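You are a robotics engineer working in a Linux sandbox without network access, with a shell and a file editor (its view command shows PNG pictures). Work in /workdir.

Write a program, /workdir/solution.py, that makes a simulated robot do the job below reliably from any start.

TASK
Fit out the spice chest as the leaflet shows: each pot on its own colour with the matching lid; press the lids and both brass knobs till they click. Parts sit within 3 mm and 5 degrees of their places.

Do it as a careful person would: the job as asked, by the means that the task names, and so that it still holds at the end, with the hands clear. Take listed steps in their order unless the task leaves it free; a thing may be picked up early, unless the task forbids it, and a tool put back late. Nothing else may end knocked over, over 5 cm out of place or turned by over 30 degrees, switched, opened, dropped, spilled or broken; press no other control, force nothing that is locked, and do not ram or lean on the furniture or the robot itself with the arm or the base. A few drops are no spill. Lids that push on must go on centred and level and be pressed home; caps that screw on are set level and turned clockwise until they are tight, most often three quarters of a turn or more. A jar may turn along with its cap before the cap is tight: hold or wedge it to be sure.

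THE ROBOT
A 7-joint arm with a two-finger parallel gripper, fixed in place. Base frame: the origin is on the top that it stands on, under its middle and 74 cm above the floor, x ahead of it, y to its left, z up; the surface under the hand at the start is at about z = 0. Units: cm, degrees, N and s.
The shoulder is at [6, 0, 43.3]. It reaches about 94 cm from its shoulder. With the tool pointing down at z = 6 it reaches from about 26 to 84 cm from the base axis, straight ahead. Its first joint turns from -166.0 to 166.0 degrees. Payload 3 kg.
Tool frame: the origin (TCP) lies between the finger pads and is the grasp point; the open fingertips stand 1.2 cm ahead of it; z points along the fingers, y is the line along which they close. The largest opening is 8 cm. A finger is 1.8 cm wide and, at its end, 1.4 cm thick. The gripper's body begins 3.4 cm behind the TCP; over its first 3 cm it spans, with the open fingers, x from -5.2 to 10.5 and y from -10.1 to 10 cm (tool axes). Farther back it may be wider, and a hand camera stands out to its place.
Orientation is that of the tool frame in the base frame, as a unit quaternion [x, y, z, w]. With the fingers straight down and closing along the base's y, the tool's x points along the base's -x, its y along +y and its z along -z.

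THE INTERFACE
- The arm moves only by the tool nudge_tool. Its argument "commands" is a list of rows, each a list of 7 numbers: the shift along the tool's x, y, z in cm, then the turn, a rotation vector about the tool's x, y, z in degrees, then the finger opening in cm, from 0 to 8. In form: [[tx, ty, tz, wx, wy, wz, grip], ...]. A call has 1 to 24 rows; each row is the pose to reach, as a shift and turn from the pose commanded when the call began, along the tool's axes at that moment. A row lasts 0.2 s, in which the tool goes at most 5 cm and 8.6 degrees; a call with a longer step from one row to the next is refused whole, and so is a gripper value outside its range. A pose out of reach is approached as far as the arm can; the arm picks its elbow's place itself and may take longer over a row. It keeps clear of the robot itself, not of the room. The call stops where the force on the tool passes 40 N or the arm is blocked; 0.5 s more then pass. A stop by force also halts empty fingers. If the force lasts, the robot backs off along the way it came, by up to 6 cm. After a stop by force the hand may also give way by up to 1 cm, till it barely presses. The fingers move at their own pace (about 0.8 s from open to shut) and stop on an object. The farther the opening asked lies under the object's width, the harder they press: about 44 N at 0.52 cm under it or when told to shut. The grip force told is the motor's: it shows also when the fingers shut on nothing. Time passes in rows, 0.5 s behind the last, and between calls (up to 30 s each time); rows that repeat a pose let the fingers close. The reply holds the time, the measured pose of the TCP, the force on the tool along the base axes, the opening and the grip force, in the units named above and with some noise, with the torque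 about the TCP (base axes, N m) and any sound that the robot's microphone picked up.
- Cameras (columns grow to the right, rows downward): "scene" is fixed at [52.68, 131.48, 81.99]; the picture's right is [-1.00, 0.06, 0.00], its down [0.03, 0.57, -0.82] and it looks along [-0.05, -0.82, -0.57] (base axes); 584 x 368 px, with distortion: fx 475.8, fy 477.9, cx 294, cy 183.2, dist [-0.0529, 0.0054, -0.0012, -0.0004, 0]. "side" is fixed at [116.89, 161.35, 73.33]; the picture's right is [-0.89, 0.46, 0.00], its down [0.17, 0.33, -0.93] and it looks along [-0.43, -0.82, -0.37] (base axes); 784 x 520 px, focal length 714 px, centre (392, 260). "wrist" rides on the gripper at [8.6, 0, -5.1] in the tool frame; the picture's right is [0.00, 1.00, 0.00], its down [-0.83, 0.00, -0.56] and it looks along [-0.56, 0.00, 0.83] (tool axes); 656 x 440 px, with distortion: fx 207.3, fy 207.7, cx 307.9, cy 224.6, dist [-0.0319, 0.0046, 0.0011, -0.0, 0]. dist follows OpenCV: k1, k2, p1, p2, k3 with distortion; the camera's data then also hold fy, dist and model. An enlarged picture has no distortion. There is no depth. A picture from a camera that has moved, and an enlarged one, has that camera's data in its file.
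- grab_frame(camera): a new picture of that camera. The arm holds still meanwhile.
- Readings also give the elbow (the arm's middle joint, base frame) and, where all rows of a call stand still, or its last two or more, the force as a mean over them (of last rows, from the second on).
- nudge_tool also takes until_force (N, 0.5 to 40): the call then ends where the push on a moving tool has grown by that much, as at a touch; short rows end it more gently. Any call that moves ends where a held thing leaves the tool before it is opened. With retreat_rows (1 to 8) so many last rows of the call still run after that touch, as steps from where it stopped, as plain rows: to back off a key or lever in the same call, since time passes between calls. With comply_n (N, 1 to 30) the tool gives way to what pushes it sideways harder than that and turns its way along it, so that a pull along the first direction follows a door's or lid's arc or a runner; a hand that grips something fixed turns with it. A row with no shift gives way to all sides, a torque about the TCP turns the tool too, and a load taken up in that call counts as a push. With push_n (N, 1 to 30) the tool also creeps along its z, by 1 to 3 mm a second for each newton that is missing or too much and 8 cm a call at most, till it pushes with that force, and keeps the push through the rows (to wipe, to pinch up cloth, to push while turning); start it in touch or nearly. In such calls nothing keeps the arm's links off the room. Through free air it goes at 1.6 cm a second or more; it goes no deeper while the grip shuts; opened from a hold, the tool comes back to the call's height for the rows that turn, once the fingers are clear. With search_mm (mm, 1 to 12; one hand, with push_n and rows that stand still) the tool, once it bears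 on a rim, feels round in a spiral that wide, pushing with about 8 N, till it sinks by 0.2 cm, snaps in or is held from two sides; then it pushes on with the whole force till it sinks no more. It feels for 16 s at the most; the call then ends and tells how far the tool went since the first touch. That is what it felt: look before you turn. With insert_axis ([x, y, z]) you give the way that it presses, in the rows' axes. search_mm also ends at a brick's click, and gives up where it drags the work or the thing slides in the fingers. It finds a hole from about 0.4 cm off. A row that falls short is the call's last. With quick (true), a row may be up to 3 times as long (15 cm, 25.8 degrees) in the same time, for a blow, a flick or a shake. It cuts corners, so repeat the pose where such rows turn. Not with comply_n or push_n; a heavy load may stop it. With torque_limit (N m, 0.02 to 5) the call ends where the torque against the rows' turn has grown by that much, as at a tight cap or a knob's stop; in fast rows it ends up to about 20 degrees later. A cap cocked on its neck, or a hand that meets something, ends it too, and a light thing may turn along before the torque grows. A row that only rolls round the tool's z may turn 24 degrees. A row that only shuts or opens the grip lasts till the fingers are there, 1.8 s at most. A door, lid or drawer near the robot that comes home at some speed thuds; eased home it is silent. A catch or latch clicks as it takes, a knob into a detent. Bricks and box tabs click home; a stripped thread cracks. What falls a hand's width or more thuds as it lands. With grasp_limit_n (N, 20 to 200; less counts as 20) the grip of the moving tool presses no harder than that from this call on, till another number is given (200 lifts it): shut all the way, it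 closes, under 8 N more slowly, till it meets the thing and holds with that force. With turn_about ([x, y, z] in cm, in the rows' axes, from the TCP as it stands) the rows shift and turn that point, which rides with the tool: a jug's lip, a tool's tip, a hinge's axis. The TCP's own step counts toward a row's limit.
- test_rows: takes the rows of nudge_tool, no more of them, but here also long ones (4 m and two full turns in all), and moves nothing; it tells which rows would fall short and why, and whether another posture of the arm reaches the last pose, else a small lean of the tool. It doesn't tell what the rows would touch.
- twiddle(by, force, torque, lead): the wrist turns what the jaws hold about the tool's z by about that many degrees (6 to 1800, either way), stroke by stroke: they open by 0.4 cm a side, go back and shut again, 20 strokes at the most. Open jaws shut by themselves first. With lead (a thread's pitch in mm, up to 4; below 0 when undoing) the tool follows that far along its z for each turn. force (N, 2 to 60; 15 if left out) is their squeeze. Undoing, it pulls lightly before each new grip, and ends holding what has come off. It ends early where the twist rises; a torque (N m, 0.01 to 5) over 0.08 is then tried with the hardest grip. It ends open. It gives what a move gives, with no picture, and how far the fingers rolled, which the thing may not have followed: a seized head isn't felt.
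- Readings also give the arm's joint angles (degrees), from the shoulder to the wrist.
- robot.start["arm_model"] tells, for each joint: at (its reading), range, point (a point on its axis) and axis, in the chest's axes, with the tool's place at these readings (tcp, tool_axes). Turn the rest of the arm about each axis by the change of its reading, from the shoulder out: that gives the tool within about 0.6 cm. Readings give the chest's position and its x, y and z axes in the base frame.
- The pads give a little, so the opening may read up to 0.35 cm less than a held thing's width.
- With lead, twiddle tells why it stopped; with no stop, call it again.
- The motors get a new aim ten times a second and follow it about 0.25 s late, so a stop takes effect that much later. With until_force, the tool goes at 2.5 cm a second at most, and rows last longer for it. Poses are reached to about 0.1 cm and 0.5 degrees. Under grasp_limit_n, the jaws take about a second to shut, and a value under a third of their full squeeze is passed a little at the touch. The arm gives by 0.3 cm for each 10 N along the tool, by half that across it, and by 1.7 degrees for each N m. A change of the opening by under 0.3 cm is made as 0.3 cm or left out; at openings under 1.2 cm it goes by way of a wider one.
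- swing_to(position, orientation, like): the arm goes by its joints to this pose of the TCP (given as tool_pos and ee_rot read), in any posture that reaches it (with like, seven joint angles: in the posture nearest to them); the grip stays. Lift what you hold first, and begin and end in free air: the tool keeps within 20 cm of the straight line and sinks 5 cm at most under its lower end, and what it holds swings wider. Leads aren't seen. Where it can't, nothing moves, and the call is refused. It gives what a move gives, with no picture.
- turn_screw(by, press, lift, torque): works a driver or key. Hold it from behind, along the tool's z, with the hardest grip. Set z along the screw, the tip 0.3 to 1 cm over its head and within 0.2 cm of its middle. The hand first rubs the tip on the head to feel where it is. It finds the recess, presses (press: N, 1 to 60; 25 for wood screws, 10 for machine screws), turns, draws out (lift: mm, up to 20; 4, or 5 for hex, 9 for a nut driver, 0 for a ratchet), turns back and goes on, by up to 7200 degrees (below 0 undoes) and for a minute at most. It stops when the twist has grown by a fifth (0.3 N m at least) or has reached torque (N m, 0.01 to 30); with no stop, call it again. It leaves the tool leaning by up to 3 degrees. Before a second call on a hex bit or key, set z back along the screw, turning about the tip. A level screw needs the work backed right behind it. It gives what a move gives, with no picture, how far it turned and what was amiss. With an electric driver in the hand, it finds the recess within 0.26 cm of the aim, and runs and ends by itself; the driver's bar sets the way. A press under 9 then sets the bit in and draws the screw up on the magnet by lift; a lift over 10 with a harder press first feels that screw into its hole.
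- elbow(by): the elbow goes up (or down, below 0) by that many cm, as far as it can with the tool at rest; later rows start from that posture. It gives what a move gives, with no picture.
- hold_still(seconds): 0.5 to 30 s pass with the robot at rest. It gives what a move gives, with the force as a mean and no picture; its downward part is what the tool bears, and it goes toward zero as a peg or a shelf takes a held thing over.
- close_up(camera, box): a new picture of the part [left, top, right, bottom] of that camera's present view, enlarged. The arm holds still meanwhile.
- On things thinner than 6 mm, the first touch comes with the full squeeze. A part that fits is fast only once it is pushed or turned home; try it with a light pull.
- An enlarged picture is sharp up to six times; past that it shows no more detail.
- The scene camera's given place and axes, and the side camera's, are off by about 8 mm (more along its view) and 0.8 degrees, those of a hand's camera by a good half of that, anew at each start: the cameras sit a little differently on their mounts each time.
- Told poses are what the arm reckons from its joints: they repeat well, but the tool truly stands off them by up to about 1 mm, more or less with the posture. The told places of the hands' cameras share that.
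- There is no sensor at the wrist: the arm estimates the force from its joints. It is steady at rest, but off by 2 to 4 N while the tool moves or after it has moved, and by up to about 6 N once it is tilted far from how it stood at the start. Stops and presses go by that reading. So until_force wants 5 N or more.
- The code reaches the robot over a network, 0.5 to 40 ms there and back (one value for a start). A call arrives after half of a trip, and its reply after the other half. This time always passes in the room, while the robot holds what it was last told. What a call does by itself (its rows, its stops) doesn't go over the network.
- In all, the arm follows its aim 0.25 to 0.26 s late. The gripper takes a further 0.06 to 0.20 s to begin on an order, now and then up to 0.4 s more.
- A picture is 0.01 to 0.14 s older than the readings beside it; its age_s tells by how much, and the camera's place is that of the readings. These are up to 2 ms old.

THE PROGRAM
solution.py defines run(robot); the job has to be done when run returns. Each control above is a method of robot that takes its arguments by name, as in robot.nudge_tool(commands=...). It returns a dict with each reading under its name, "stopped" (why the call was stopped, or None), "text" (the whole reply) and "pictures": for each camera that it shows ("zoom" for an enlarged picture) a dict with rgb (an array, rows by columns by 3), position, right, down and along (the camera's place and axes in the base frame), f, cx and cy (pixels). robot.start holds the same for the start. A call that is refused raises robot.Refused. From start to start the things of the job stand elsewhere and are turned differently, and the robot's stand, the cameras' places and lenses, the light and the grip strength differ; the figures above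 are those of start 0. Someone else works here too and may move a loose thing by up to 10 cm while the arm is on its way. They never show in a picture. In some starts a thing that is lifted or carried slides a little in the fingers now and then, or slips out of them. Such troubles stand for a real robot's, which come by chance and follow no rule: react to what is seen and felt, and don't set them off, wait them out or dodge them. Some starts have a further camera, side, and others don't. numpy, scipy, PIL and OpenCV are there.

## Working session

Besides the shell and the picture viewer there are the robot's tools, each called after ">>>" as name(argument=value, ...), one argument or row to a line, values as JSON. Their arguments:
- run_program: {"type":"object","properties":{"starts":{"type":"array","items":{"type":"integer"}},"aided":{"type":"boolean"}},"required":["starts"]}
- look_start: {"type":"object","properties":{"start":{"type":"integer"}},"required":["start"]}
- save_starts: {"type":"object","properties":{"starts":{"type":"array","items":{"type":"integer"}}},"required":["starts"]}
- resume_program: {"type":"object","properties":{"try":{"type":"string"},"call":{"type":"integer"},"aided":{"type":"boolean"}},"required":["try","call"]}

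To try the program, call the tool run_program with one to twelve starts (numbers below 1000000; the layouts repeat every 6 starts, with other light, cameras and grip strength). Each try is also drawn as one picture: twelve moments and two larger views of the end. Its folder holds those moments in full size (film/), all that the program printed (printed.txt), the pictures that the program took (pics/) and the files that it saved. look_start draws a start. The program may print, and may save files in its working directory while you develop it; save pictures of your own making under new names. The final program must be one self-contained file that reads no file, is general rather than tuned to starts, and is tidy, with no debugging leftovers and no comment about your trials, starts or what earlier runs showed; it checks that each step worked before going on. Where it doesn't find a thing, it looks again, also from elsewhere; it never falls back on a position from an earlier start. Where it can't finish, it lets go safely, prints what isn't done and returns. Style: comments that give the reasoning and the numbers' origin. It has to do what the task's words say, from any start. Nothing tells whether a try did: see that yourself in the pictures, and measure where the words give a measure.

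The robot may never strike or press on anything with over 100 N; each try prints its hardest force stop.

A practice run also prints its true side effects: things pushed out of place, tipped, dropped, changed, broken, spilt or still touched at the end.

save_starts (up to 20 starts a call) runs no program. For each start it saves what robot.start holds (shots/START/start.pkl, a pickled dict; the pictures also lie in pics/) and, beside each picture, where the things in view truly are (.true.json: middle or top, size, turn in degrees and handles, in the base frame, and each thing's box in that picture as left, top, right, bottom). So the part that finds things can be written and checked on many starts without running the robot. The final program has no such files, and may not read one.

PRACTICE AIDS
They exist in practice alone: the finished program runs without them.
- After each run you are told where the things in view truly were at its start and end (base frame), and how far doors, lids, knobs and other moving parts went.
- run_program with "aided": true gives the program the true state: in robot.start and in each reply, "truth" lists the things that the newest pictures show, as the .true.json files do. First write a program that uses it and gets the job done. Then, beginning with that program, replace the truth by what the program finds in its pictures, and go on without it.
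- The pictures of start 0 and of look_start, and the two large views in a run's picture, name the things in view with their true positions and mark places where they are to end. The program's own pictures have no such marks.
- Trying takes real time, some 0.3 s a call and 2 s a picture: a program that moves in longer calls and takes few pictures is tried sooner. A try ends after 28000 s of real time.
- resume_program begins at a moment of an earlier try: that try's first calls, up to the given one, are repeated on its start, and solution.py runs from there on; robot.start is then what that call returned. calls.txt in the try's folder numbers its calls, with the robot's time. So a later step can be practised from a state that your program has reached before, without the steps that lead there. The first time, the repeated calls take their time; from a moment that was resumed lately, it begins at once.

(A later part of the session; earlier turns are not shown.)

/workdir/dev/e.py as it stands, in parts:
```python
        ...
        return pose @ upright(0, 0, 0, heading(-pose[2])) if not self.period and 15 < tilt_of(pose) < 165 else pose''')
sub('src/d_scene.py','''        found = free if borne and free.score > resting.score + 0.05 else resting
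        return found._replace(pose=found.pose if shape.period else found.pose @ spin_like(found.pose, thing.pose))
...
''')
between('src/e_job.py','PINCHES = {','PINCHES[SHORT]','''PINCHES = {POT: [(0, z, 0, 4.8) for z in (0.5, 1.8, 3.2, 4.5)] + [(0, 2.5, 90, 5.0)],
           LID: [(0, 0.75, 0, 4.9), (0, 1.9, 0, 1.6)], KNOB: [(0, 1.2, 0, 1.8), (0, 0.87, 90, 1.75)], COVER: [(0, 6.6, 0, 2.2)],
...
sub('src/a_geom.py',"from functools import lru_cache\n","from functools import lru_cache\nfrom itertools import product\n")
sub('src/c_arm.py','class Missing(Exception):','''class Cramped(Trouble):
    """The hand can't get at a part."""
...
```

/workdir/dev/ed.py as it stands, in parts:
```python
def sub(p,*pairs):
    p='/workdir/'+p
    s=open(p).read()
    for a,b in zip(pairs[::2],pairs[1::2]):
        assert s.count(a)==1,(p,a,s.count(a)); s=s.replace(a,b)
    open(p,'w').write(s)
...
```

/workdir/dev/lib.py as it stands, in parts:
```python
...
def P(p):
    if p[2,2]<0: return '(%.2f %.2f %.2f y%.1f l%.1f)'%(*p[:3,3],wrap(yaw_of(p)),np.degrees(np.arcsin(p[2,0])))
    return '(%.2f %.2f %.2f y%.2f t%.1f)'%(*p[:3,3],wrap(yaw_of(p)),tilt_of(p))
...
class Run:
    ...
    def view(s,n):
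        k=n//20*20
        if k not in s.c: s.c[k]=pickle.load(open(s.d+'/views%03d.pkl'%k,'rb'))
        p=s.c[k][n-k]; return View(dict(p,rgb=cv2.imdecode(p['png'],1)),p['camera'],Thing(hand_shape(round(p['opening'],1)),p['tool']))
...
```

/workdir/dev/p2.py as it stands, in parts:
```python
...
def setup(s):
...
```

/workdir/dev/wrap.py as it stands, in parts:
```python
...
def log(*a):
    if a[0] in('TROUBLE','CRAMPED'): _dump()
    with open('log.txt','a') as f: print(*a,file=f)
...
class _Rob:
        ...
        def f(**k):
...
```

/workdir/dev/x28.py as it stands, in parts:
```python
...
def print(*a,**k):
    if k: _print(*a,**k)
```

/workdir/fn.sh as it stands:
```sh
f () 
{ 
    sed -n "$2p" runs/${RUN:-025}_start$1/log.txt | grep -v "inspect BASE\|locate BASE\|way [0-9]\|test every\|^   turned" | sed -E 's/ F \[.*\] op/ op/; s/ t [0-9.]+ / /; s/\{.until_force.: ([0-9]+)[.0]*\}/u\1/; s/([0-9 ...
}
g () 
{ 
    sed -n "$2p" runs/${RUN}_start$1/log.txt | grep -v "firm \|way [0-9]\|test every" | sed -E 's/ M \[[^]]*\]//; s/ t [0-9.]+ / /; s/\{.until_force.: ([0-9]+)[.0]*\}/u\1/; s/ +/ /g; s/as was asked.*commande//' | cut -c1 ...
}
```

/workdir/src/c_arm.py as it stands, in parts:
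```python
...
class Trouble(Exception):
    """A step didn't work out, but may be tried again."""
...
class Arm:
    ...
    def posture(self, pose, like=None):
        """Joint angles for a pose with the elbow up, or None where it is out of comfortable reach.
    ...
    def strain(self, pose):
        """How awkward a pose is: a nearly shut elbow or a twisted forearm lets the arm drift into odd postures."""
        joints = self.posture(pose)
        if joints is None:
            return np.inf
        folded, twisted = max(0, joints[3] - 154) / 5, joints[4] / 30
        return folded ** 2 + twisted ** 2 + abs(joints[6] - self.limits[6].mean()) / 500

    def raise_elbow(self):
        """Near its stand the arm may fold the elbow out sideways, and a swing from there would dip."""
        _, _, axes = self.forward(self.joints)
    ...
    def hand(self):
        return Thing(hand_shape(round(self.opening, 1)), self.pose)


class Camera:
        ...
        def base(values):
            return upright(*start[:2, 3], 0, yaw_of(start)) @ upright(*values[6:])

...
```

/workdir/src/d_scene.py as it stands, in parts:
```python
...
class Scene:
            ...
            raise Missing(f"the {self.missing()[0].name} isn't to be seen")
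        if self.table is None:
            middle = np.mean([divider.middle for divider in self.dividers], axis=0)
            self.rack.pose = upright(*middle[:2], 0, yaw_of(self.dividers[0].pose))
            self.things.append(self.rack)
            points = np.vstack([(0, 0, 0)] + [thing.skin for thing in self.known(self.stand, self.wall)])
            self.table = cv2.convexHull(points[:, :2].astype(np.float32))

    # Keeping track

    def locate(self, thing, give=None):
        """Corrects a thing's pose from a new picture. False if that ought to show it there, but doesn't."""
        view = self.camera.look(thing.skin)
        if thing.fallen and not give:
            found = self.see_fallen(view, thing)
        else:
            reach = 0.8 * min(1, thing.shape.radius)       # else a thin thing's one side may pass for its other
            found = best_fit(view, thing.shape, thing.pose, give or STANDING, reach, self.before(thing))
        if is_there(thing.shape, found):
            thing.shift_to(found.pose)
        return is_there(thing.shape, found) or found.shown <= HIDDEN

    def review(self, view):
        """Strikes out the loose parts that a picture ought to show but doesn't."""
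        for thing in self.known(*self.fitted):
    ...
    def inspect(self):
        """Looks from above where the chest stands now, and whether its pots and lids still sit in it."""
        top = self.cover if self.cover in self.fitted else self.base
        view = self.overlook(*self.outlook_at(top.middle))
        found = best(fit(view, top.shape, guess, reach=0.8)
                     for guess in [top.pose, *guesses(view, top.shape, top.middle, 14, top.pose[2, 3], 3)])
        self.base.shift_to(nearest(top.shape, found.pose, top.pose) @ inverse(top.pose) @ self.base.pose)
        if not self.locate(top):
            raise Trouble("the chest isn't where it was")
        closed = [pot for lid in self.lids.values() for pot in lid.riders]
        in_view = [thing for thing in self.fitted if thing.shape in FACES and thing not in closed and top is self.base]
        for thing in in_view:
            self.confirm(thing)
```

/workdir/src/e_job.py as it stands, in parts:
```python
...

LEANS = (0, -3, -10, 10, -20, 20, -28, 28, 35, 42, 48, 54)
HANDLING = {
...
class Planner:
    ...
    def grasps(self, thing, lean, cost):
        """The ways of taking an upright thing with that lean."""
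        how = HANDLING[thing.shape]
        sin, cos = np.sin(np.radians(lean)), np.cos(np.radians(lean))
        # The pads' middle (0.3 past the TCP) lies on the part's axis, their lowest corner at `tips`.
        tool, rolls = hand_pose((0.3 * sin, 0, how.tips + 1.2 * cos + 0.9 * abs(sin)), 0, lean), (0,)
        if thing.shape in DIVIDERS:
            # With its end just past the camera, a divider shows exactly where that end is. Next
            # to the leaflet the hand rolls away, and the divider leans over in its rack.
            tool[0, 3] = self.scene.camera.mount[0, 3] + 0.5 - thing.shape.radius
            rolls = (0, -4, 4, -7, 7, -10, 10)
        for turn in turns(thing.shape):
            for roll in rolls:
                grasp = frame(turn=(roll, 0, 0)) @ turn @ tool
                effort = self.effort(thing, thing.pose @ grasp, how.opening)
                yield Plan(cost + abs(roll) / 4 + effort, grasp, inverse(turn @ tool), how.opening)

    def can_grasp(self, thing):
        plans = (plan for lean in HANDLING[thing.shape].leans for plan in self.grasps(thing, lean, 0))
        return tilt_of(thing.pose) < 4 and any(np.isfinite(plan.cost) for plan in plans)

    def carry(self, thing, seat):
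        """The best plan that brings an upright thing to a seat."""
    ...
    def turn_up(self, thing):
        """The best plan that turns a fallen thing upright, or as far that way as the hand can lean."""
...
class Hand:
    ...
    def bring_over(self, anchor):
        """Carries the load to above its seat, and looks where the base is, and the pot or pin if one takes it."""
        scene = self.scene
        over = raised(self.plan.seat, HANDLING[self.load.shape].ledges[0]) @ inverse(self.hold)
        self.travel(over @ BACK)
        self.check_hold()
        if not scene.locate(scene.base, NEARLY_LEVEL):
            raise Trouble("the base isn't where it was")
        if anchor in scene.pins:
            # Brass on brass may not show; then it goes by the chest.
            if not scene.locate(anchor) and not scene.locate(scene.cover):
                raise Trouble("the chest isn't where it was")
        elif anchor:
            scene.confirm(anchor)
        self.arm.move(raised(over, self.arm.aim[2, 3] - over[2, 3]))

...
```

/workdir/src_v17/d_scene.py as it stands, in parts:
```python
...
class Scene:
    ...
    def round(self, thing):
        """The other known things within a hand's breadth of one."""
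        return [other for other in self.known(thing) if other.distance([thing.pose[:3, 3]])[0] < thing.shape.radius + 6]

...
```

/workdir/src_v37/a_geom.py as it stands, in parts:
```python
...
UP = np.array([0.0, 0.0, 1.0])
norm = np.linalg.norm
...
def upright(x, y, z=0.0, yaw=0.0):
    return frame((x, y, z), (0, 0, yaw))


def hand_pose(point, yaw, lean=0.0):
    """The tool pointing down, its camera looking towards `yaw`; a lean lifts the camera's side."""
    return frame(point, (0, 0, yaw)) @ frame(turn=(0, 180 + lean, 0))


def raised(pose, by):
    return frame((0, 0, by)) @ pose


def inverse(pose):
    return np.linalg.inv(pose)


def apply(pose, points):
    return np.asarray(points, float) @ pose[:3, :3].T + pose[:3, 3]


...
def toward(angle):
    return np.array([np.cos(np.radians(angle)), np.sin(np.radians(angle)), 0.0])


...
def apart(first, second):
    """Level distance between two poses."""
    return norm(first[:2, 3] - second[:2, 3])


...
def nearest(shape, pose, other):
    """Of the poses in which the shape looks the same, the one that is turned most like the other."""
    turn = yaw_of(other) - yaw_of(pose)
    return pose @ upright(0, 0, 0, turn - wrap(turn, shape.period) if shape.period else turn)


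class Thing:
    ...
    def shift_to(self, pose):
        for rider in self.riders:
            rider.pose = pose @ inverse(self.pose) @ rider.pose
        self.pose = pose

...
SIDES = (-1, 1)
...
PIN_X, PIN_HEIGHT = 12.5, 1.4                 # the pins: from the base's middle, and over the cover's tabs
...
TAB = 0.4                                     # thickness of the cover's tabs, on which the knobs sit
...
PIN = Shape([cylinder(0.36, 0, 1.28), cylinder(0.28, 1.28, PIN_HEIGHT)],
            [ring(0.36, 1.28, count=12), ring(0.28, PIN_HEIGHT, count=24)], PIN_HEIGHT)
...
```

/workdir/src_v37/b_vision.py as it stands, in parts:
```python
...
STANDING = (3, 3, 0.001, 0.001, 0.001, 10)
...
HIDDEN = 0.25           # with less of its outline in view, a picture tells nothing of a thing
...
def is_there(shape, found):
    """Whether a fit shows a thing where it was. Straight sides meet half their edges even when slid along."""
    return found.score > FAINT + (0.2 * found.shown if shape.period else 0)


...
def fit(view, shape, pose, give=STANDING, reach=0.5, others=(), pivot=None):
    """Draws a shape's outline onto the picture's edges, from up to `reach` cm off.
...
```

View /workdir/pics/a.png

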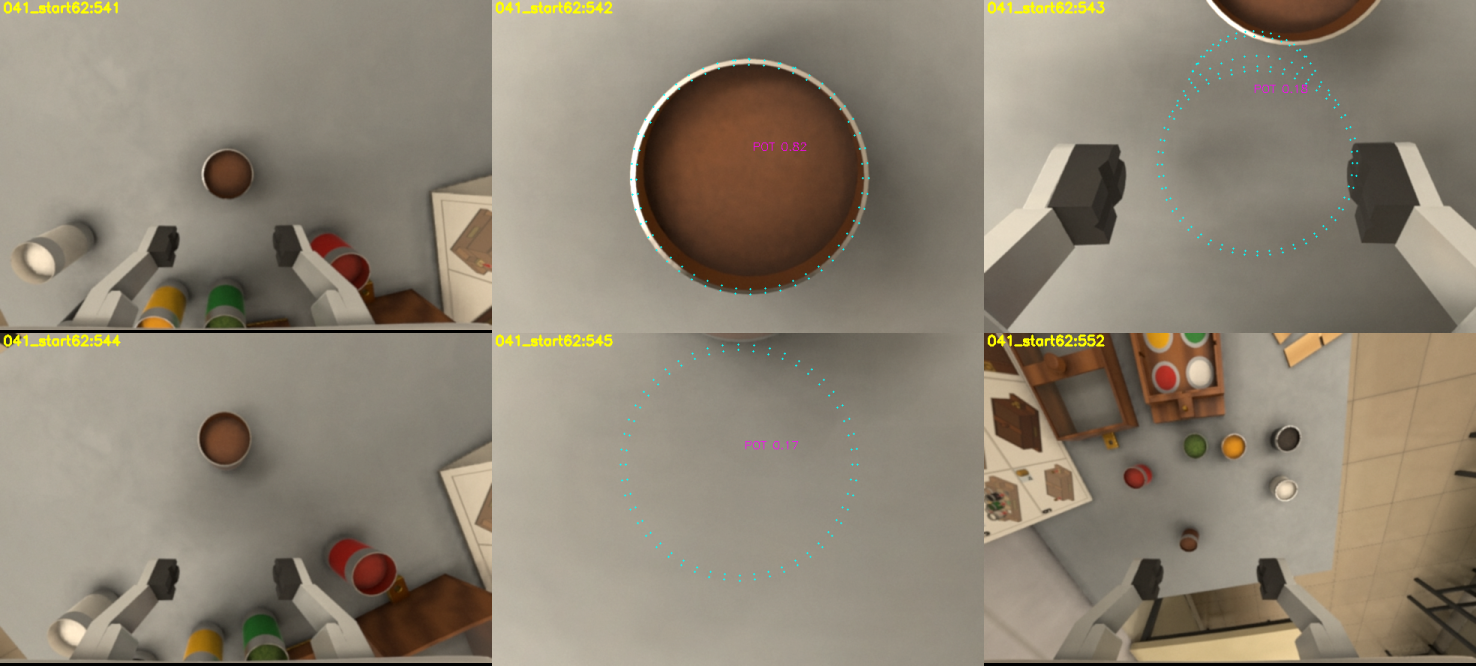

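```bash
cd /workdir && export RUN=041; . ./fn.sh; n=$(grep -n "^RESULT second short" runs/041_start62/log.txt | head -1 | cut -d: -f1); g 62 $((n+43)),$((n+50)) 150; echo; for d in runs/0{19,20,21,22,23,24,25,26,27,28,29,30,32,33,34,35,36,37,38,39,40,41}_start*; do [ -f $d/log.txt ] && python3 - $d <<'EOF'
import re,sys,numpy as np
d=sys.argv[1]; last={}; drop=set()
for l in open(d+'/log.txt'):
    m=re.match(r'PLAN ([a-z ]+) \((-?[\d.]+) (-?[\d.]+)',l)
    if l.startswith('HOLD'): last={}
    if m:
        n=m[1]; p=np.array([float(m[2]),float(m[3])])
        if n in last and np.linalg.norm(p-last[n])>2.5: print(d[5:],n,last[n],p,'moved %.1f'%np.linalg.norm(p-last[n]),'r %.1f -> %.1f'%(np.linalg.norm(last[n]-(6,0)),np.linalg.norm(p-(6,0))))
        last[n]=p
EOF
done
```

```text
 fit v553 search POT (85.56 43.74 -0.00 y-0.00 t0.0) s0.78 v1.00 d [-0.05 -0.04 0. -0. -0. -0. ]
CRAMPED brown pot
TROUBLE brown pot there is no room for the hand (67.38 39.38 31.00 y32.8 l12.2) 6.05
 #1006 swing 0 (49.75 20.68 31.01 y25.1 l24.3) F [0.5, -0.3, 0.3] op 6.05 0.0 [ 26 12 -1 119 0 73 0] 
 fit v554 inspect BASE (49.75 20.68 -0.02 y39.01 t0.0) s0.75 v1.00 d [-0. -0. -0. 0. 0. -0.02]
 fit v554 inspect BASE (49.75 20.68 -0.02 y39.01 t0.0) s0.75 v1.00 d [-0. -0. -0. 0. 0. 1.51]
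 fit v554 inspect BASE (44.73 16.59 -0.02 y39.27 t0.0) s0.42 v1.00 d [-0.53 0.19 -0. 0. 0. -0.73]

019_start0 yellow pot [59.08 40.95] [61.53 35.39] moved 6.1 r 67.0 -> 65.8
019_start11 yellow pot [69.57 -9.08] [75.19 -2.75] moved 8.5 r 64.2 -> 69.2
019_start16 white pot [63.83 50.67] [64.58 59.8 ] moved 9.2 r 76.9 -> 83.7
021_start0 second knob [27.19 11.6 ] [43.44 39.48] moved 32.3 r 24.2 -> 54.4
021_start1 first knob [ -7.61 -23.27] [42.25 -4.46] moved 53.3 r 27.0 -> 36.5
022_start2 long divider [ 41.78 -13.62] [45.57 26.56] moved 40.4 r 38.3 -> 47.7
022_start3 green pot [51.84 37.47] [46.83 -0.2 ] moved 38.0 r 59.2 -> 40.8
022_start7 first short divider [ 20.3  -30.05] [  4.15 -35.73] moved 17.1 r 33.3 -> 35.8
022_start7 first short divider [  4.15 -35.73] [  8.79 -44.24] moved 9.7 r 35.8 -> 44.3
022_start7 first short divider [  8.79 -44.24] [ -1.08 -31.89] moved 15.8 r 44.3 -> 32.7
022_start7 first short divider [ -2.36 -32.08] [  0.92 -38.51] moved 7.2 r 33.2 -> 38.8
022_start7 brown lid [32.97 -8.35] [53.26 -4.64] moved 20.6 r 28.2 -> 47.5
023_start24 yellow pot [59.32 40.91] [53.34 46.87] moved 8.4 r 67.2 -> 66.6
024_start0 red pot [82.42 30.22] [38.46 38.01] moved 44.6 r 82.2 -> 50.0
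024_start0 red pot [38.46 38.01] [42.65 40.34] moved 4.8 r 50.0 -> 54.5
024_start0 red pot [42.65 40.34] [38.6  38.09] moved 4.6 r 54.5 -> 50.1
024_start0 red pot [38.6  38.09] [43.43 40.91] moved 5.6 r 50.1 -> 55.4
024_start0 red pot [43.43 40.91] [38.5  38.02] moved 5.7 r 55.4 -> 50.0
024_start0 red pot [38.54 37.9 ] [42.99 40.68] moved 5.2 r 50.0 -> 55.0
024_start0 red pot [42.99 40.68] [38.49 38.04] moved 5.2 r 55.0 -> 50.0
024_start0 red pot [38.49 38.04] [43.05 40.61] moved 5.2 r 50.0 -> 55.0
024_start0 red pot [43.05 40.61] [38.51 37.96] moved 5.3 r 55.0 -> 50.0
024_start0 red pot [38.51 37.96] [43.43 40.87] moved 5.7 r 50.0 -> 55.4
024_start0 red pot [43.07 40.62] [37.47 30.86] moved 11.3 r 55.0 -> 44.1
024_start0 green pot [64.72 51.47] [41.09 39.54] moved 26.5 r 78.1 -> 52.9
024_start0 yellow lid [26.39 -9.83] [ 18.81 -11.38] moved 7.7 r 22.6 -> 17.1
024_start1 first short divider [ 21.31 -38.37] [  3.52 -38.72] moved 17.8 r 41.3 -> 38.8
024_start1 brown pot [ 45.2  -23.19] [44.59 -4.5 ] moved 18.7 r 45.5 -> 38.9
024_start1 yellow pot [55.98 -3.05] [ 60.17 -10.39] moved 8.5 r 50.1 -> 55.2
024_start1 yellow lid [  6.82 -29.89] [58.33 -2.88] moved 58.2 r 29.9 -> 52.4
024_start2 first short divider [46.63 17.94] [35.19 24.99] moved 13.4 r 44.4 -> 38.4
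024_start2 first short divider [35.26 24.88] [38.23 31.02] moved 6.8 r 38.4 -> 44.7
024_start2 first short divider [38.23 31.02] [39.99 37.05] moved 6.3 r 44.7 -> 50.3
024_start2 second short divider [39.91 -8.98] [53.09 14.49] moved 26.9 r 35.1 -> 49.3
024_start2 brown pot [82.09 42.92] [40.31 35.73] moved 42.4 r 87.4 -> 49.5
024_start2 red pot [33.71 24.93] [39.02 30.55] moved 7.7 r 37.3 -> 45.0
024_start3 long divider [ 41.94 -13.13] [43.49 45.75] moved 58.9 r 38.3 -> 59.1
024_start3 long divider [43.49 45.75] [21.   27.95] moved 28.7 r 59.1 -> 31.7
024_start3 long divider [21.   27.95] [22.72 32.47] moved 4.8 r 31.7 -> 36.5
024_start3 long divider [22.72 32.47] [25.53 30.8 ] moved 3.3 r 36.5 -> 36.5
024_start3 long divider [25.53 30.8 ] [26.09 41.61] moved 10.8 r 36.5 -> 46.2
024_start3 long divider [26.09 41.61] [28.88 40.12] moved 3.2 r 46.2 -> 46.2
024_start3 long divider [28.88 40.12] [26.16 41.62] moved 3.1 r 46.2 -> 46.2
024_start3 long divider [26.16 41.62] [28.88 40.13] moved 3.1 r 46.2 -> 46.2
024_start3 long divider [28.51 39.93] [25.76 41.72] moved 3.3 r 45.8 -> 46.2
024_start3 long divider [25.76 41.72] [28.85 40.11] moved 3.5 r 46.2 -> 46.2
024_start3 long divider [28.85 40.11] [26.08 41.57] moved 3.1 r 46.2 -> 46.2
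024_start3 long divider [26.08 41.57] [28.88 40.13] moved 3.1 r 46.2 -> 46.2
024_start3 long divider [28.88 40.13] [26.01 41.68] moved 3.3 r 46.2 -> 46.2
024_start3 long divider [26.01 41.68] [29.09 40.42] moved 3.3 r 46.2 -> 46.6
024_start3 long divider [29.09 40.42] [26.1  41.62] moved 3.2 r 46.6 -> 46.2
024_start3 long divider [26.1  41.62] [28.89 40.09] moved 3.2 r 46.2 -> 46.2
024_start3 long divider [28.89 40.09] [26.03 41.61] moved 3.2 r 46.2 -> 46.2
024_start3 long divider [26.03 41.61] [29.28 40.44] moved 3.5 r 46.2 -> 46.7
024_start3 long divider [29.28 40.44] [26.1  41.62] moved 3.4 r 46.7 -> 46.2
024_start3 long divider [26.1  41.62] [28.86 40.12] moved 3.1 r 46.2 -> 46.2
024_start3 long divider [28.86 40.12] [26.1  41.63] moved 3.1 r 46.2 -> 46.2
024_start3 long divider [26.1  41.63] [29.3  40.01] moved 3.6 r 46.2 -> 46.3
024_start3 long divider [28.85 40.  ] [26.11 41.59] moved 3.2 r 46.1 -> 46.2
024_start3 long divider [26.11 41.59] [28.83 40.14] moved 3.1 r 46.2 -> 46.2
024_start3 long divider [28.83 40.14] [26.13 41.59] moved 3.1 r 46.2 -> 46.2
024_start3 long divider [26.13 41.59] [28.85 40.15] moved 3.1 r 46.2 -> 46.2
024_start3 long divider [28.85 40.15] [25.72 41.77] moved 3.5 r 46.2 -> 46.2
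024_start3 long divider [25.72 41.77] [28.89 40.11] moved 3.6 r 46.2 -> 46.2
024_start3 long divider [28.89 40.11] [26.11 41.62] moved 3.2 r 46.2 -> 46.2
024_start3 long divider [26.11 41.62] [28.9  40.13] moved 3.2 r 46.2 -> 46.2
024_start3 second short divider [50.4  11.56] [ 40.48 -11.06] moved 24.7 r 45.9 -> 36.2
024_start4 first short divider [38.76 -4.35] [47.46 10.53] moved 17.2 r 33.0 -> 42.8
024_start4 first short divider [47.46 10.53] [50.03 12.89] moved 3.5 r 42.8 -> 45.9
024_start4 first short divider [50.03 12.89] [52.4  14.26] moved 2.7 r 45.9 -> 48.5
024_start4 first short divider [53.86 15.18] [56.61 17.81] moved 3.8 r 50.2 -> 53.7
024_start4 first short divider [56.61 17.81] [52.86 14.21] moved 5.2 r 53.7 -> 49.0
024_start4 first short divider [55.32 16.39] [58.52 19.5 ] moved 4.5 r 52.0 -> 56.0
024_start4 first short divider [58.52 19.5 ] [47.02 10.01] moved 14.9 r 56.0 -> 42.2
024_start4 second short divider [36.44 -6.29] [ 34.19 -19.  ] moved 12.9 r 31.1 -> 34.0
024_start5 long divider [ 36.56 -31.87] [ 33.97 -32.99] moved 2.8 r 44.2 -> 43.3
024_start5 long divider [ 33.97 -32.99] [ 35.42 -30.45] moved 2.9 r 43.3 -> 42.3
024_start5 long divider [ 35.42 -30.45] [59.81  0.08] moved 39.1 r 42.3 -> 53.8
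024_start5 long divider [59.81  0.08] [47.81 -5.24] moved 13.1 r 53.8 -> 42.1
024_start5 second short divider [ 39.49 -20.55] [ 41.6 -22.9] moved 3.2 r 39.3 -> 42.3
024_start5 second short divider [ 41.59 -22.87] [48.05 -5.1 ] moved 18.9 r 42.3 -> 42.4
024_start5 second short divider [48.05 -5.1 ] [48.1  -1.83] moved 3.3 r 42.4 -> 42.1
024_start5 second short divider [48.1  -1.83] [48.03 -4.94] moved 3.1 r 42.1 -> 42.3
024_start5 second short divider [48.03 -4.94] [53.48  2.21] moved 9.0 r 42.3 -> 47.5
024_start5 second short divider [53.48  2.21] [54.67 -0.69] moved 3.1 r 47.5 -> 48.7
024_start5 second short divider [53.83 -1.57] [54.85  3.65] moved 5.3 r 47.9 -> 49.0
024_start5 second short divider [54.85  3.65] [54.72  0.64] moved 3.0 r 49.0 -> 48.7
024_start5 second short divider [54.72  0.64] [54.78  3.67] moved 3.0 r 48.7 -> 48.9
024_start5 green pot [ 81.35 -12.99] [59.19  6.73] moved 29.7 r 76.5 -> 53.6
024_start5 green pot [59.19  6.73] [54.69 -0.77] moved 8.7 r 53.6 -> 48.7
024_start5 first knob [ 15.71 -49.22] [58.    6.18] moved 69.7 r 50.2 -> 52.4
025_start6 long divider [51.67  0.96] [38.76 31.48] moved 33.1 r 45.7 -> 45.4
025_start6 long divider [37.44 33.49] [35.21 37.19] moved 4.3 r 45.9 -> 47.3
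025_start6 long divider [35.21 37.19] [38.81 31.55] moved 6.7 r 47.3 -> 45.5
025_start6 long divider [38.81 31.55] [40.34 28.77] moved 3.2 r 45.5 -> 44.8
025_start6 long divider [40.34 28.77] [39.11 32.06] moved 3.5 r 44.8 -> 46.1
025_start6 long divider [38.77 31.52] [37.65 37.14] moved 5.7 r 45.5 -> 48.8
025_start6 second short divider [44.1   1.43] [38.03 30.02] moved 29.2 r 38.1 -> 43.9
025_start6 second short divider [38.03 30.02] [37.63 37.07] moved 7.1 r 43.9 -> 48.7
025_start7 long divider [ 20.96 -40.89] [46.35 -8.16] moved 41.4 r 43.5 -> 41.2
025_start7 long divider [46.35 -8.16] [  2.35 -41.06] moved 54.9 r 41.2 -> 41.2
025_start7 second short divider [ 41.63 -23.38] [41.31 -3.11] moved 20.3 r 42.6 -> 35.4
025_start7 second short divider [41.31 -3.11] [ -0.66 -36.02] moved 53.3 r 35.4 -> 36.6
025_start8 long divider [50.78 14.35] [ 53.94 -10.12] moved 24.7 r 47.0 -> 49.0
025_start8 long divider [54.08 -9.61] [ 52.43 -12.6 ] moved 3.4 r 49.0 -> 48.1
025_start8 long divider [ 52.49 -12.57] [54.07 -9.84] moved 3.2 r 48.2 -> 49.1
025_start8 long divider [54.07 -9.84] [ 52.39 -12.54] moved 3.2 r 49.1 -> 48.1
025_start8 long divider [ 51.96 -13.55] [54.1  -9.79] moved 4.3 r 47.9 -> 49.1
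025_start8 long divider [54.1  -9.79] [ 52.4  -12.52] moved 3.2 r 49.1 -> 48.1
025_start8 long divider [ 52.4  -12.52] [39.73 38.02] moved 52.1 r 48.1 -> 50.8
025_start8 first short divider [44.62 -0.41] [37.88 32.65] moved 33.7 r 38.6 -> 45.6
025_start8 first short divider [37.83 32.68] [41.22 38.6 ] moved 6.8 r 45.6 -> 52.3
025_start8 second short divider [ 48.13 -15.53] [45.55  0.6 ] moved 16.3 r 44.9 -> 39.6
025_start8 second short divider [45.55  0.6 ] [48.73  0.37] moved 3.2 r 39.6 -> 42.7
025_start8 second short divider [48.73  0.37] [37.86 32.44] moved 33.9 r 42.7 -> 45.5
025_start8 second short divider [37.96 32.33] [41.27 38.67] moved 7.2 r 45.5 -> 52.3
025_start9 long divider [ 42.02 -14.42] [49.9   1.24] moved 17.5 r 38.8 -> 43.9
025_start9 long divider [49.9   1.24] [34.1  31.57] moved 34.2 r 43.9 -> 42.3
025_start9 first short divider [45.54  0.15] [36.03 31.54] moved 32.8 r 39.5 -> 43.5
026_start14 long divider [ 42.75 -12.18] [45.59 38.86] moved 51.1 r 38.7 -> 55.5
026_start14 long divider [45.59 38.86] [40.02 34.94] moved 6.8 r 55.5 -> 48.8
026_start14 long divider [40.02 34.94] [54.63 -9.19] moved 46.5 r 48.8 -> 49.5
026_start14 long divider [54.63 -9.19] [ 46.59 -19.33] moved 12.9 r 49.5 -> 45.0
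026_start14 first short divider [44.36 -3.04] [39.81 37.83] moved 41.1 r 38.5 -> 50.7
026_start14 second short divider [38.12 -5.48] [ 53.82 -21.11] moved 22.2 r 32.6 -> 52.3
026_start17 first short divider [ 30.41 -38.77] [40.81  1.67] moved 41.8 r 45.8 -> 34.9
026_start17 first short divider [40.81  1.67] [48.05  0.32] moved 7.4 r 34.9 -> 42.1
026_start17 first short divider [48.05  0.32] [40.44  2.32] moved 7.9 r 42.1 -> 34.5
026_start17 first short divider [40.44  2.32] [47.93 -2.89] moved 9.1 r 34.5 -> 42.0
026_start17 first short divider [47.93 -2.89] [ 20.04 -53.23] moved 57.5 r 42.0 -> 55.1
026_start17 second short divider [ 22.67 -25.71] [63.07 -1.26] moved 47.2 r 30.6 -> 57.1
026_start17 second short divider [63.07 -1.26] [53.7 -4.4] moved 9.9 r 57.1 -> 47.9
026_start17 second short divider [53.7 -4.4] [46.9 -1.4] moved 7.4 r 47.9 -> 40.9
026_start17 second short divider [46.9 -1.4] [54.95 -2.86] moved 8.2 r 40.9 -> 49.0
027_start30 cover [64.23  7.23] [66.2   9.15] moved 2.8 r 58.7 -> 60.9
027_start32 white pot [61.32 54.88] [65.72 59.02] moved 6.0 r 77.9 -> 84.0
027_start33 white pot [63.52 54.45] [ 50.71 -22.79] moved 78.3 r 79.2 -> 50.2
027_start33 white pot [ 50.71 -22.79] [38.18 34.66] moved 58.8 r 50.2 -> 47.3
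027_start33 yellow lid [27.2  -6.76] [ 22.29 -11.33] moved 6.7 r 22.3 -> 19.8
027_start35 first knob [  8.94 -36.4 ] [  3.43 -36.9 ] moved 5.5 r 36.5 -> 37.0
027_start36 cover [63.69  7.56] [66.39 10.1 ] moved 3.7 r 58.2 -> 61.2
028_start32 yellow pot [60.18 39.83] [67.93 45.21] moved 9.4 r 67.2 -> 76.7
030_start28 green pot [65.59 43.59] [46.05 35.01] moved 21.3 r 73.8 -> 53.2
030_start28 green pot [46.05 35.01] [39.6  32.26] moved 7.0 r 53.2 -> 46.6
032_start41 cover [ 54.52 -38.88] [ 45.25 -35.38] moved 9.9 r 62.2 -> 52.8
032_start41 second knob [ 21.56 -33.6 ] [ 39.52 -37.99] moved 18.5 r 37.0 -> 50.7
032_start48 second knob [46.3 -4.1] [11.47 19.52] moved 42.1 r 40.5 -> 20.3
032_start49 first knob [ 22.67 -35.39] [41.66 -2.26] moved 38.2 r 39.1 -> 35.7
032_start49 first knob [41.66 -2.26] [ 49.98 -39.74] moved 38.4 r 35.7 -> 59.3
032_start49 second knob [ 20.35 -34.87] [  3.52 -43.08] moved 18.7 r 37.7 -> 43.2
032_start49 second knob [ 20.57 -39.69] [ 22.01 -33.78] moved 6.1 r 42.3 -> 37.4
032_start49 second knob [ 22.05 -33.73] [ 41.72 -39.6 ] moved 20.5 r 37.4 -> 53.3
032_start50 second short divider [38.23 -5.57] [60.52 29.97] moved 42.0 r 32.7 -> 62.2
033_start48 first knob [49.97 -9.87] [37.76 37.52] moved 48.9 r 45.1 -> 49.2
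033_start48 second knob [46.92 -7.82] [37.59 36.96] moved 45.7 r 41.7 -> 48.6
033_start49 second knob [ 20.88 -34.72] [ 34.7  -37.87] moved 14.2 r 37.8 -> 47.5
033_start49 second knob [ 22.79 -35.12] [ 49.82 -39.69] moved 27.4 r 38.9 -> 59.1
034_start52 cover [63.33 10.61] [68.19 15.79] moved 7.1 r 58.3 -> 64.2
034_start55 green pot [ 60.6  -15.93] [ 66.2  -19.16] moved 6.5 r 56.9 -> 63.2
034_start55 first knob [ -9.47 -30.68] [ -0.23 -32.05] moved 9.3 r 34.4 -> 32.6
034_start55 first knob [ -0.23 -32.05] [57.75 -1.44] moved 65.6 r 32.6 -> 51.8
034_start56 brown lid [31.89 25.94] [37.31 30.79] moved 7.3 r 36.6 -> 43.9
034_start61 black pot [68.64 -9.89] [71.21 -3.46] moved 6.9 r 63.4 -> 65.3
039_start65 red pot [ 75.48 -32.38] [48.12 -1.54] moved 41.2 r 76.7 -> 42.1
039_start66 second knob [ 33.05 -21.37] [42.83 42.56] moved 64.7 r 34.5 -> 56.3
039_start69 yellow pot [47.16 37.92] [53.94 43.2 ] moved 8.6 r 56.0 -> 64.5
039_start69 white pot [72.82 55.28] [43.   39.77] moved 33.6 r 86.7 -> 54.3
039_start72 second knob [20.95 14.4 ] [56.54  1.95] moved 37.7 r 20.8 -> 50.6
039_start72 second knob [56.54  1.95] [41.53 40.69] moved 41.5 r 50.6 -> 54.0
040_start66 first knob [22.01  2.39] [37.89 36.9 ] moved 38.0 r 16.2 -> 48.8
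040_start66 second knob [ 38.92 -10.13] [32.85 44.73] moved 55.2 r 34.4 -> 52.2
040_start66 second knob [32.85 44.73] [37.96 37.21] moved 9.1 r 52.2 -> 49.1
040_start67 first knob [ 26.85 -31.99] [41.34 -2.39] moved 33.0 r 38.2 -> 35.4
040_start67 first knob [41.34 -2.39] [ 49.76 -39.87] moved 38.4 r 35.4 -> 59.2
040_start67 second knob [ -8.78 -31.79] [  4.19 -43.12] moved 17.2 r 35.1 -> 43.2
040_start68 first knob [31.71 -7.9 ] [43.57 -0.14] moved 14.2 r 26.9 -> 37.6
040_start68 second knob [20.63 -7.22] [5.623e+01 2.000e-02] moved 36.3 r 16.3 -> 50.2
040_start69 first knob [ 26.95 -16.6 ] [64.18 10.43] moved 46.0 r 26.7 -> 59.1
040_start69 second knob [28.96  7.36] [ 51.56 -21.84] moved 36.9 r 24.1 -> 50.5
040_start70 first knob [24.31 -5.77] [40.92 34.44] moved 43.5 r 19.2 -> 49.0
040_start70 first knob [40.92 34.44] [55.49  6.6 ] moved 31.4 r 49.0 -> 49.9
040_start70 first knob [55.49  6.6 ] [57.24  4.5 ] moved 2.7 r 49.9 -> 51.4
040_start70 first knob [57.24  4.5 ] [63.21 10.04] moved 8.1 r 51.4 -> 58.1
040_start70 second knob [21.11  6.33] [56.59  4.02] moved 35.6 r 16.4 -> 50.7
040_start70 second knob [56.59  4.02] [63.19 10.02] moved 8.9 r 50.7 -> 58.1
040_start71 second knob [  3.78 -18.75] [ 37.87 -36.92] moved 38.6 r 18.9 -> 48.8
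041_start60 long divider [53.97  8.89] [35.86 36.96] moved 33.4 r 48.8 -> 47.5
041_start60 long divider [35.86 36.96] [43.56 44.69] moved 10.9 r 47.5 -> 58.4
041_start60 long divider [43.56 44.69] [38.95 36.26] moved 9.6 r 58.4 -> 49.0
041_start60 long divider [38.95 36.26] [44.99 43.54] moved 9.5 r 49.0 -> 58.4
041_start60 first short divider [43.1  15.87] [45.76 17.58] moved 3.2 r 40.4 -> 43.5
041_start60 first short divider [45.76 17.58] [40.36 28.67] moved 12.3 r 43.5 -> 44.8
041_start60 first short divider [40.36 28.67] [37.37 36.82] moved 8.7 r 44.8 -> 48.4
041_start60 brown pot [78.01 35.26] [43.8  41.13] moved 34.7 r 80.2 -> 55.9
041_start60 brown pot [43.8  41.13] [37.7  37.26] moved 7.2 r 55.9 -> 48.9
041_start60 yellow pot [56.44 43.13] [37.42 36.67] moved 20.1 r 66.4 -> 48.3
041_start60 green pot [65.   32.69] [37.54 37.03] moved 27.8 r 67.5 -> 48.6
041_start60 red lid [26.42  3.81] [47.23 43.76] moved 45.0 r 20.8 -> 60.1
041_start61 long divider [ 39.36 -22.19] [41.48  0.24] moved 22.5 r 40.1 -> 35.5
041_start61 long divider [41.48  0.24] [41.27 -3.  ] moved 3.2 r 35.5 -> 35.4
041_start61 long divider [41.28 -2.93] [41.33  0.16] moved 3.1 r 35.4 -> 35.3
041_start61 long divider [41.34  0.29] [  2.52 -41.07] moved 56.7 r 35.3 -> 41.2
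041_start61 first short divider [ 21.49 -36.29] [47.07  1.29] moved 45.5 r 39.5 -> 41.1
041_start61 first short divider [47.07  1.29] [33.85  0.4 ] moved 13.2 r 41.1 -> 27.9
041_start61 first short divider [33.85  0.4 ] [46.54 -2.89] moved 13.1 r 27.9 -> 40.6
041_start61 first short divider [46.54 -2.89] [41.32  0.14] moved 6.0 r 40.6 -> 35.3
041_start61 first short divider [41.32  0.14] [ -0.49 -35.94] moved 55.2 r 35.3 -> 36.5
041_start61 brown pot [ 79.51 -40.15] [  6.07 -37.72] moved 73.5 r 83.8 -> 37.7
041_start61 brown pot [  6.07 -37.72] [43.46 -1.26] moved 52.2 r 37.7 -> 37.5
041_start61 white pot [ 89.29 -15.11] [ 80.99 -13.55] moved 8.4 r 84.6 -> 76.2
041_start61 first knob [ 22.91 -29.79] [  3.55 -41.13] moved 22.4 r 34.3 -> 41.2
041_start61 first knob [  3.55 -41.13] [57.93 -1.27] moved 67.4 r 41.2 -> 51.9
041_start61 second knob [ -2.62 -26.57] [49.6  -2.13] moved 57.7 r 27.9 -> 43.7
041_start61 second knob [49.6  -2.13] [57.69 -1.32] moved 8.1 r 43.7 -> 51.7
041_start62 first short divider [ 44.85 -13.83] [38.28 38.9 ] moved 53.1 r 41.2 -> 50.5
041_start62 first short divider [38.28 38.9 ] [42.09 38.17] moved 3.9 r 50.5 -> 52.5
041_start62 first short divider [42.09 38.17] [46.68 41.  ] moved 5.4 r 52.5 -> 57.8
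041_start62 first short divider [46.68 41.  ] [37.85 39.55] moved 8.9 r 57.8 -> 50.8
041_start62 first short divider [37.85 39.55] [38.76 32.47] moved 7.1 r 50.8 -> 46.1
041_start62 first short divider [38.76 32.47] [40.37 36.69] moved 4.5 r 46.1 -> 50.3
041_start62 first short divider [40.37 36.69] [38.48 39.06] moved 3.0 r 50.3 -> 50.8
041_start62 first short divider [38.48 39.06] [41.14 37.2 ] moved 3.2 r 50.8 -> 51.2
041_start62 first short divider [41.14 37.2 ] [40.16 27.39] moved 9.9 r 51.2 -> 43.8
041_start62 first short divider [40.16 27.39] [39.71 36.53] moved 9.2 r 43.8 -> 49.7
041_start62 first short divider [39.71 36.53] [42.6  38.53] moved 3.5 r 49.7 -> 53.1
041_start62 second short divider [41.02  0.7 ] [38.12 35.71] moved 35.1 r 35.0 -> 48.0
041_start62 second short divider [36.83 33.21] [44.8  41.25] moved 11.3 r 45.3 -> 56.6
041_start62 second short divider [44.8  41.25] [40.25 35.87] moved 7.0 r 56.6 -> 49.6
041_start62 black pot [40.59 29.05] [40.7  38.54] moved 9.5 r 45.2 -> 51.9
041_start62 black pot [40.7  38.54] [44.89 43.42] moved 6.4 r 51.9 -> 58.3
041_start62 black lid [37.66  8.5 ] [40.48 38.15] moved 29.8 r 32.8 -> 51.4
041_start62 black lid [40.48 38.15] [44.87 43.26] moved 6.7 r 51.4 -> 58.2
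041_start62 first knob [22.97 -6.92] [45.49 42.84] moved 54.6 r 18.3 -> 58.3
041_start62 second knob [ 17.08 -14.56] [45.   43.74] moved 64.6 r 18.3 -> 58.6
041_start63 long divider [46.17 -5.96] [ 51.26 -22.4 ] moved 17.2 r 40.6 -> 50.5
041_start63 yellow pot [ 9.57 16.56] [ 2.15 15.55] moved 7.5 r 16.9 -> 16.0
041_start63 yellow pot [ 5.76 17.06] [ 0.35 15.59] moved 5.6 r 17.1 -> 16.6
041_start63 green pot [65.34 44.41] [38.46 35.05] moved 28.5 r 74.1 -> 47.8
041_start64 long divider [4.965e+01 4.000e-02] [46.68  0.94] moved 3.1 r 43.7 -> 40.7
041_start64 long divider [46.68  0.94] [25.71 21.57] moved 29.4 r 40.7 -> 29.2
041_start64 second short divider [48.7  9.9] [25.63 21.95] moved 26.0 r 43.8 -> 29.4
041_start64 black pot [72.15 47.43] [42.94 35.3 ] moved 31.6 r 81.4 -> 51.1
041_start64 black pot [42.94 35.3 ] [26.05 22.37] moved 21.3 r 51.1 -> 30.0
041_start64 black lid [44.22 16.48] [ 47.65 -23.11] moved 39.7 r 41.6 -> 47.6
041_start64 second knob [20.12 -4.19] [36.3 29.5] moved 37.4 r 14.7 -> 42.3
041_start64 second knob [36.3 29.5] [58.14  4.4 ] moved 33.3 r 42.3 -> 52.3
041_start65 first short divider [ 21.4  -36.66] [ 20.24 -53.39] moved 16.8 r 39.8 -> 55.3
041_start65 brown pot [ 85.81 -27.71] [ 81.23 -24.39] moved 5.7 r 84.5 -> 79.1
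041_start65 green pot [ 72.36 -37.49] [47.49 -1.9 ] moved 43.4 r 76.2 -> 41.5
041_start65 first knob [  5.85 -33.32] [ 39.3  -37.91] moved 33.8 r 33.3 -> 50.5
041_start65 second knob [  7.38 -17.85] [ 38.28 -37.83] moved 36.8 r 17.9 -> 49.7
```

```bash
cd /workdir && diff -rq src src_v37; cat dev/ed.py | head -20; cd dev && cat > q2.py <<'EOF'
from lib import *
from p2 import setup
job,S=setup(2); A=S.arm
for z in (3,5):
    out=[]
    for lean in (40,50,55,60,65,70,75):
        r=80
        while A.posture(hand_pose(A.shoulder+(r+.1)*toward(29)+z*UP,209,lean)) is not None: r+=.1
        out.append((lean,round(r,1)))
    print(z,out)
import glob,pickle
print([ (np.round(pickle.load(open(f,'rb'))['chest position'],2).tolist()) for f in sorted(glob.glob('../shots/*/start.pkl'))[:8]], A.points[:2])
EOF
python3 q2.py
```

```text
def sub(p,*pairs):
    p='/workdir/'+p
    s=open(p).read()
    for a,b in zip(pairs[::2],pairs[1::2]):
        assert s.count(a)==1,(p,a,s.count(a)); s=s.replace(a,b)
    open(p,'w').write(s)
def between(p,a,b,new):
    p='/workdir/'+p
    s=open(p).read(); i=s.index(a); j=s.index(b,i+1) if b else len(s)
    open(p,'w').write(s[:i]+new+s[j:])
3 [(40, 85.2), (50, 84.4), (55, 83.5), (60, 80), (65, 80), (70, 80), (75, 80)]
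5 [(40, 86.2), (50, 85.7), (55, 85.0), (60, 80), (65, 80), (70, 80), (75, 80)]
[[0.0, 0.0, 43.31], [0.01, 0.01, 43.31], [-0.01, -0.01, 43.3], [-0.01, 0.01, 43.3], [-0.01, 0.01, 43.3], [0.02, 0.01, 43.31], [-0.0, -0.0, 43.31], [0.0, -0.01, 43.29]] [[ 6.02 -0.01 43.28]
 [ 6.02 -0.01 43.28]]
```

```bash
cd /workdir && diff -rq src src_v37; cd dev && python3 - <<'EOF'
from ed import *
sub('src/c_arm.py',
'''        joints = self.posture(pose)
        if joints is None:
            return np.inf
        folded, twisted = max(0, joints[3] - 154) / 5, joints[4] / 30
        return folded ** 2 + twisted ** 2 + abs(joints[6] - self.limits[6].mean()) / 500
''',
'''        joints = self.posture(pose)
        # The robot keeps the camera's housing 13 cm from the middle of the arm's foot, as test_rows tells.
        spare = norm(apply(pose, (7.8, 0, -6.3)) - self.shoulder - 17 * UP) - 13
        if joints is None or spare <= 0:
            return np.inf
        folded, twisted = max(0, joints[3] - 154) / 5, joints[4] / 30
        return folded ** 2 + twisted ** 2 + (0.3 / spare) ** 2 + abs(joints[6] - self.limits[6].mean()) / 500
''')
sub('src/e_job.py',
'35, 42, 48, 54)','35, 42, 48, 54, 57)',
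'''        # The pads' middle (0.3 past the TCP) lies on the part's axis, their lowest corner at `tips`.
        tool, rolls = hand_pose((0.3 * sin, 0, how.tips + 1.2 * cos + 0.9 * abs(sin)), 0, lean), (0,)
''',
'''        # The pads' middle (0.3 past the TCP) lies on the part's axis, their lowest corner at `tips`,
        # unless the box on the hand's back would then come within 3.5 mm of the table.
        height = max(how.tips + 1.2 * cos + 0.9 * abs(sin), 0.35 + 5.25 * sin - 4.4 * cos)
        tool, rolls = hand_pose((0.3 * sin, 0, height), 0, lean), (0,)
''',
'''            # Brass on brass may not show; then it goes by the chest.
            if not scene.locate(anchor) and not scene.locate(scene.cover):
                raise Trouble("the chest isn't where it was")
''',
'''            scene.locate_pin(anchor)
''')
sub('src/d_scene.py',
'''    # Keeping track

''',
'''    # Keeping track

    def note(self, thing, pose):
        """Notes where a thing is seen. Once the cover hides the base, the whole chest goes by the cover."""
        if thing is self.cover and thing in self.fitted:
            thing, pose = self.base, pose @ inverse(thing.pose) @ self.base.pose
        thing.shift_to(pose)

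''',
'''            thing.shift_to(found.pose)
        return is_there(thing.shape, found) or found.shown <= HIDDEN
''',
'''            self.note(thing, found.pose)
        return is_there(thing.shape, found) or found.shown <= HIDDEN

    def locate_pin(self, pin):
        """Brass on brass may not show; then the pin's hole in the cover tells where it is."""
        if not self.locate(pin):
            if not self.locate(self.cover):
                raise Trouble("the chest isn't where it was")
            hole = min((self.cover.pose @ upright(side * PIN_X, 0, TAB) for side in SIDES),
                       key=lambda pose: apart(pose, pin.pose))
            if apart(hole, pin.pose) > 0.14:       # the hole's play
                pin.pose = hole
            self.locate(pin)
''',
'''        self.base.shift_to(nearest(top.shape, found.pose, top.pose) @ inverse(top.pose) @ self.base.pose)
''',
'''        self.note(top, nearest(top.shape, found.pose, top.pose))
''')
EOF
cd .. && ./build.sh && cat dev/p2.py | head -30 && head -12 dev/lib.py && sed -n '/^def inverse/,/^def /p;/^def apart/,/^def /p' src/a_geom.py
```

```text
2097 solution.py
import lib
from lib import *
def setup(s):
    class Rb: start=pickle.load(open(f'../shots/{s}/start.pkl','rb')); Refused=KeyError
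    job=Job(Rb); S=job.scene
    T={(t['name'],str(t['centre'])):t for c in glob.glob(f'../shots/{s}/pics/*.true.json') for t in json.load(open(c))['things']}.values()
    sh=iter(S.dividers[1:])
    for t in T:
        n=t['name']; yaw=[v for k,v in t.items() if 'yaw' in k or 'turn' in k][0]
        th=S.base if 'base' in n else S.cover if 'cover' in n else S.dividers[0] if 'long' in n else next(sh) if 'short' in n else (S.lids if 'lid' in n else S.pots)[n.split()[0]]
        th.pose=upright(*t['centre'][:2],.5*('divider' in n),yaw)
    S.rack.pose=upright(*np.mean([d.middle for d in S.dividers],0)[:2],0,yaw_of(S.dividers[0].pose)); S.things.append(S.rack); S.woods=[(.72,0)]
    S.table=cv2.convexHull(np.vstack([(0,0,0)]+[t.skin for t in S.known(S.stand)])[:,:2].astype(np.float32))
    return job,S
if __name__=='__main__':
  job,S=setup(4)
  for th,lies in ((S.dividers[0],[(0,90),(0,60),(0,180)]),(S.dividers[1],[(0,90),(0,-90)]),(S.pots['red'],[(90,0),(180,0)]),(S.lids['red'],[(180,0),(146,0)]),(S.knobs[0],[(90,0),(180,0)])):
    old=th.pose
    for a in lies:
        th.pose=upright(56,-8,0,np.random.uniform(0,360))@th.shape.lying(*a); out=[]
        for k in range(4):
            t=time.time(); p=job.planner.turn_up(th)
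            if p.seat is None: out.append('NONE'); break
            out.append('c%.1f l%.0f>l%.0f t%.0f x%.1f %.0fs'%(p.cost,*(np.degrees(np.arcsin(q[2,0])) for q in (th.pose@p.grasp,p.seat@p.grasp)),tilt_of(p.seat),p.seat[2,0],time.time()-t)); th.pose=p.seat
            if tilt_of(p.seat)<70: break
        print(th.name,a,out)
    th.pose=old
import pickle,time,json,sys,glob
exec(''.join(open(f).read() for f in sorted(glob.glob('/workdir/src/*.py'))))
from mlib import save
np.set_printoptions(precision=2,suppress=True,linewidth=200)
def P(p):
    if p[2,2]<0: return '(%.2f %.2f %.2f y%.1f l%.1f)'%(*p[:3,3],wrap(yaw_of(p)),np.degrees(np.arcsin(p[2,0])))
    return '(%.2f %.2f %.2f y%.2f t%.1f)'%(*p[:3,3],wrap(yaw_of(p)),tilt_of(p))
def Q(s,p):
    if p is None: return 'None'
    a=p[:3,0] if s.period else p[:3,2]
    return '(%.1f %.1f %.1f h%.0f e%.0f t%.0f)'%(*s.middle(p),heading(a),np.degrees(np.arcsin(np.clip(a[2],-1,1))),tilt_of(p))
def log(*a): print(*a)
def inverse(pose):
    return np.linalg.inv(pose)


def apply(pose, points):
def apart(first, second):
    """Level distance between two poses."""
    return norm(first[:2, 3] - second[:2, 3])


def is_near(first, second):
```

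```bash
cd /workdir/dev && cat > q3.py <<'EOF'
import lib
from lib import *
from p2 import setup
job,S=setup(4); A=S.arm; Pl=job.planner
for t in [*S.lids.values(),*S.pots.values(),*S.dividers,S.cover]: t.pose=None
k=S.knobs[0]
for xy in [(16.6,-5.15),(16.2,-5.2),(15.45,6.15),(15.2,6.03),(15.0,6.0),(14.8,5.9),(14.4,5.9),(16.8,6.56),(17,0),(16,0),(14,10)]:
    k.pose=upright(*xy); t=time.time()
    if Pl.can_grasp(k):
        p=Pl.carry(k,upright(52,-1)); kind='grasp'
    else: p=Pl.turn_up(k); kind='pinch'
    if p.grasp is None: print(xy,kind,'none'); continue
    g=k.pose@p.grasp
    print(xy,kind,'%.1f'%p.cost,P(g),'spare %.2f'%(norm(apply(g,(7.8,0,-6.3))-A.shoulder-17*UP)-13),'%.0fs'%(time.time()-t))
# pins
R=Run('041_start64')
for v in (877,919,995,1039,1084):
    fp=[f for f in R.F if f[0]==v and f[1]=='PIN']; fc=[f for f in R.F if f[0]==v+1 and f[1]=='COVER']
    pin=S.pins[0]; pin.pose=fp[-1][4][0].copy(); S.cover.pose=fc[-1][4][0].copy(); S.base.pose=raised(S.cover.pose,-4.2); S.pins[1].pose=S.base.pose
    if S.cover not in S.fitted: S.fitted.append(S.cover)
    seq=iter([v,v+1,v]); S.camera.look=lambda p=None:R.view(next(seq)); S.arm.pose=R.view(v).hand.pose
    was=pin.pose.copy(); S.locate_pin(pin); print(v,P(was),P(pin.pose),'%.2f'%fit(R.view(v),PIN,pin.pose,STANDING,.05).score)
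EOF
python3 q3.py
```

```text
(16.6, -5.15) grasp 7.3 (16.83 -5.21 2.18 y-15.0 l54.0) spare 0.41 1s
(16.2, -5.2) grasp 9.0 (16.44 -5.27 2.36 y-15.0 l57.0) spare 0.54 1s
(15.45, 6.15) grasp 11.3 (15.69 6.22 2.36 y15.0 l57.0) spare 0.35 1s
(15.2, 6.03) grasp 22.5 (15.44 6.10 2.36 y15.0 l57.0) spare 0.10 1s
(15.0, 6.0) pinch 39.9 (15.26 6.00 2.52 y0.0 l60.0) spare 0.19 7s
(14.8, 5.9) pinch 51.1 (15.05 5.97 2.52 y15.0 l60.0) spare 0.15 7s
(14.4, 5.9) pinch none
(16.8, 6.56) grasp 6.9 (17.03 6.62 2.18 y15.0 l54.0) spare 1.20 1s
(17, 0) grasp 13.0 (17.25 0.00 2.36 y0.0 l57.0) spare 0.14 1s
(16, 0) pinch none
(14, 10) grasp 18.7 (14.24 10.00 2.18 y0.0 l54.0) spare 1.14 1s
877 (39.94 11.37 4.62 y45.00 t0.0) (39.83 11.44 4.62 y44.99 t0.0) 0.55
919 (40.24 11.18 4.62 y45.02 t0.0) (39.80 11.47 4.62 y44.57 t0.0) 0.56
995 (57.79 28.85 4.62 y45.07 t0.0) (57.61 29.05 4.62 y44.65 t0.0) 0.72
1039 (57.74 28.76 4.62 y45.02 t0.0) (57.58 29.04 4.62 y44.63 t0.0) 0.71
1084 (57.70 28.70 4.62 y44.92 t0.0) (57.58 29.02 4.62 y44.60 t0.0) 0.72
```

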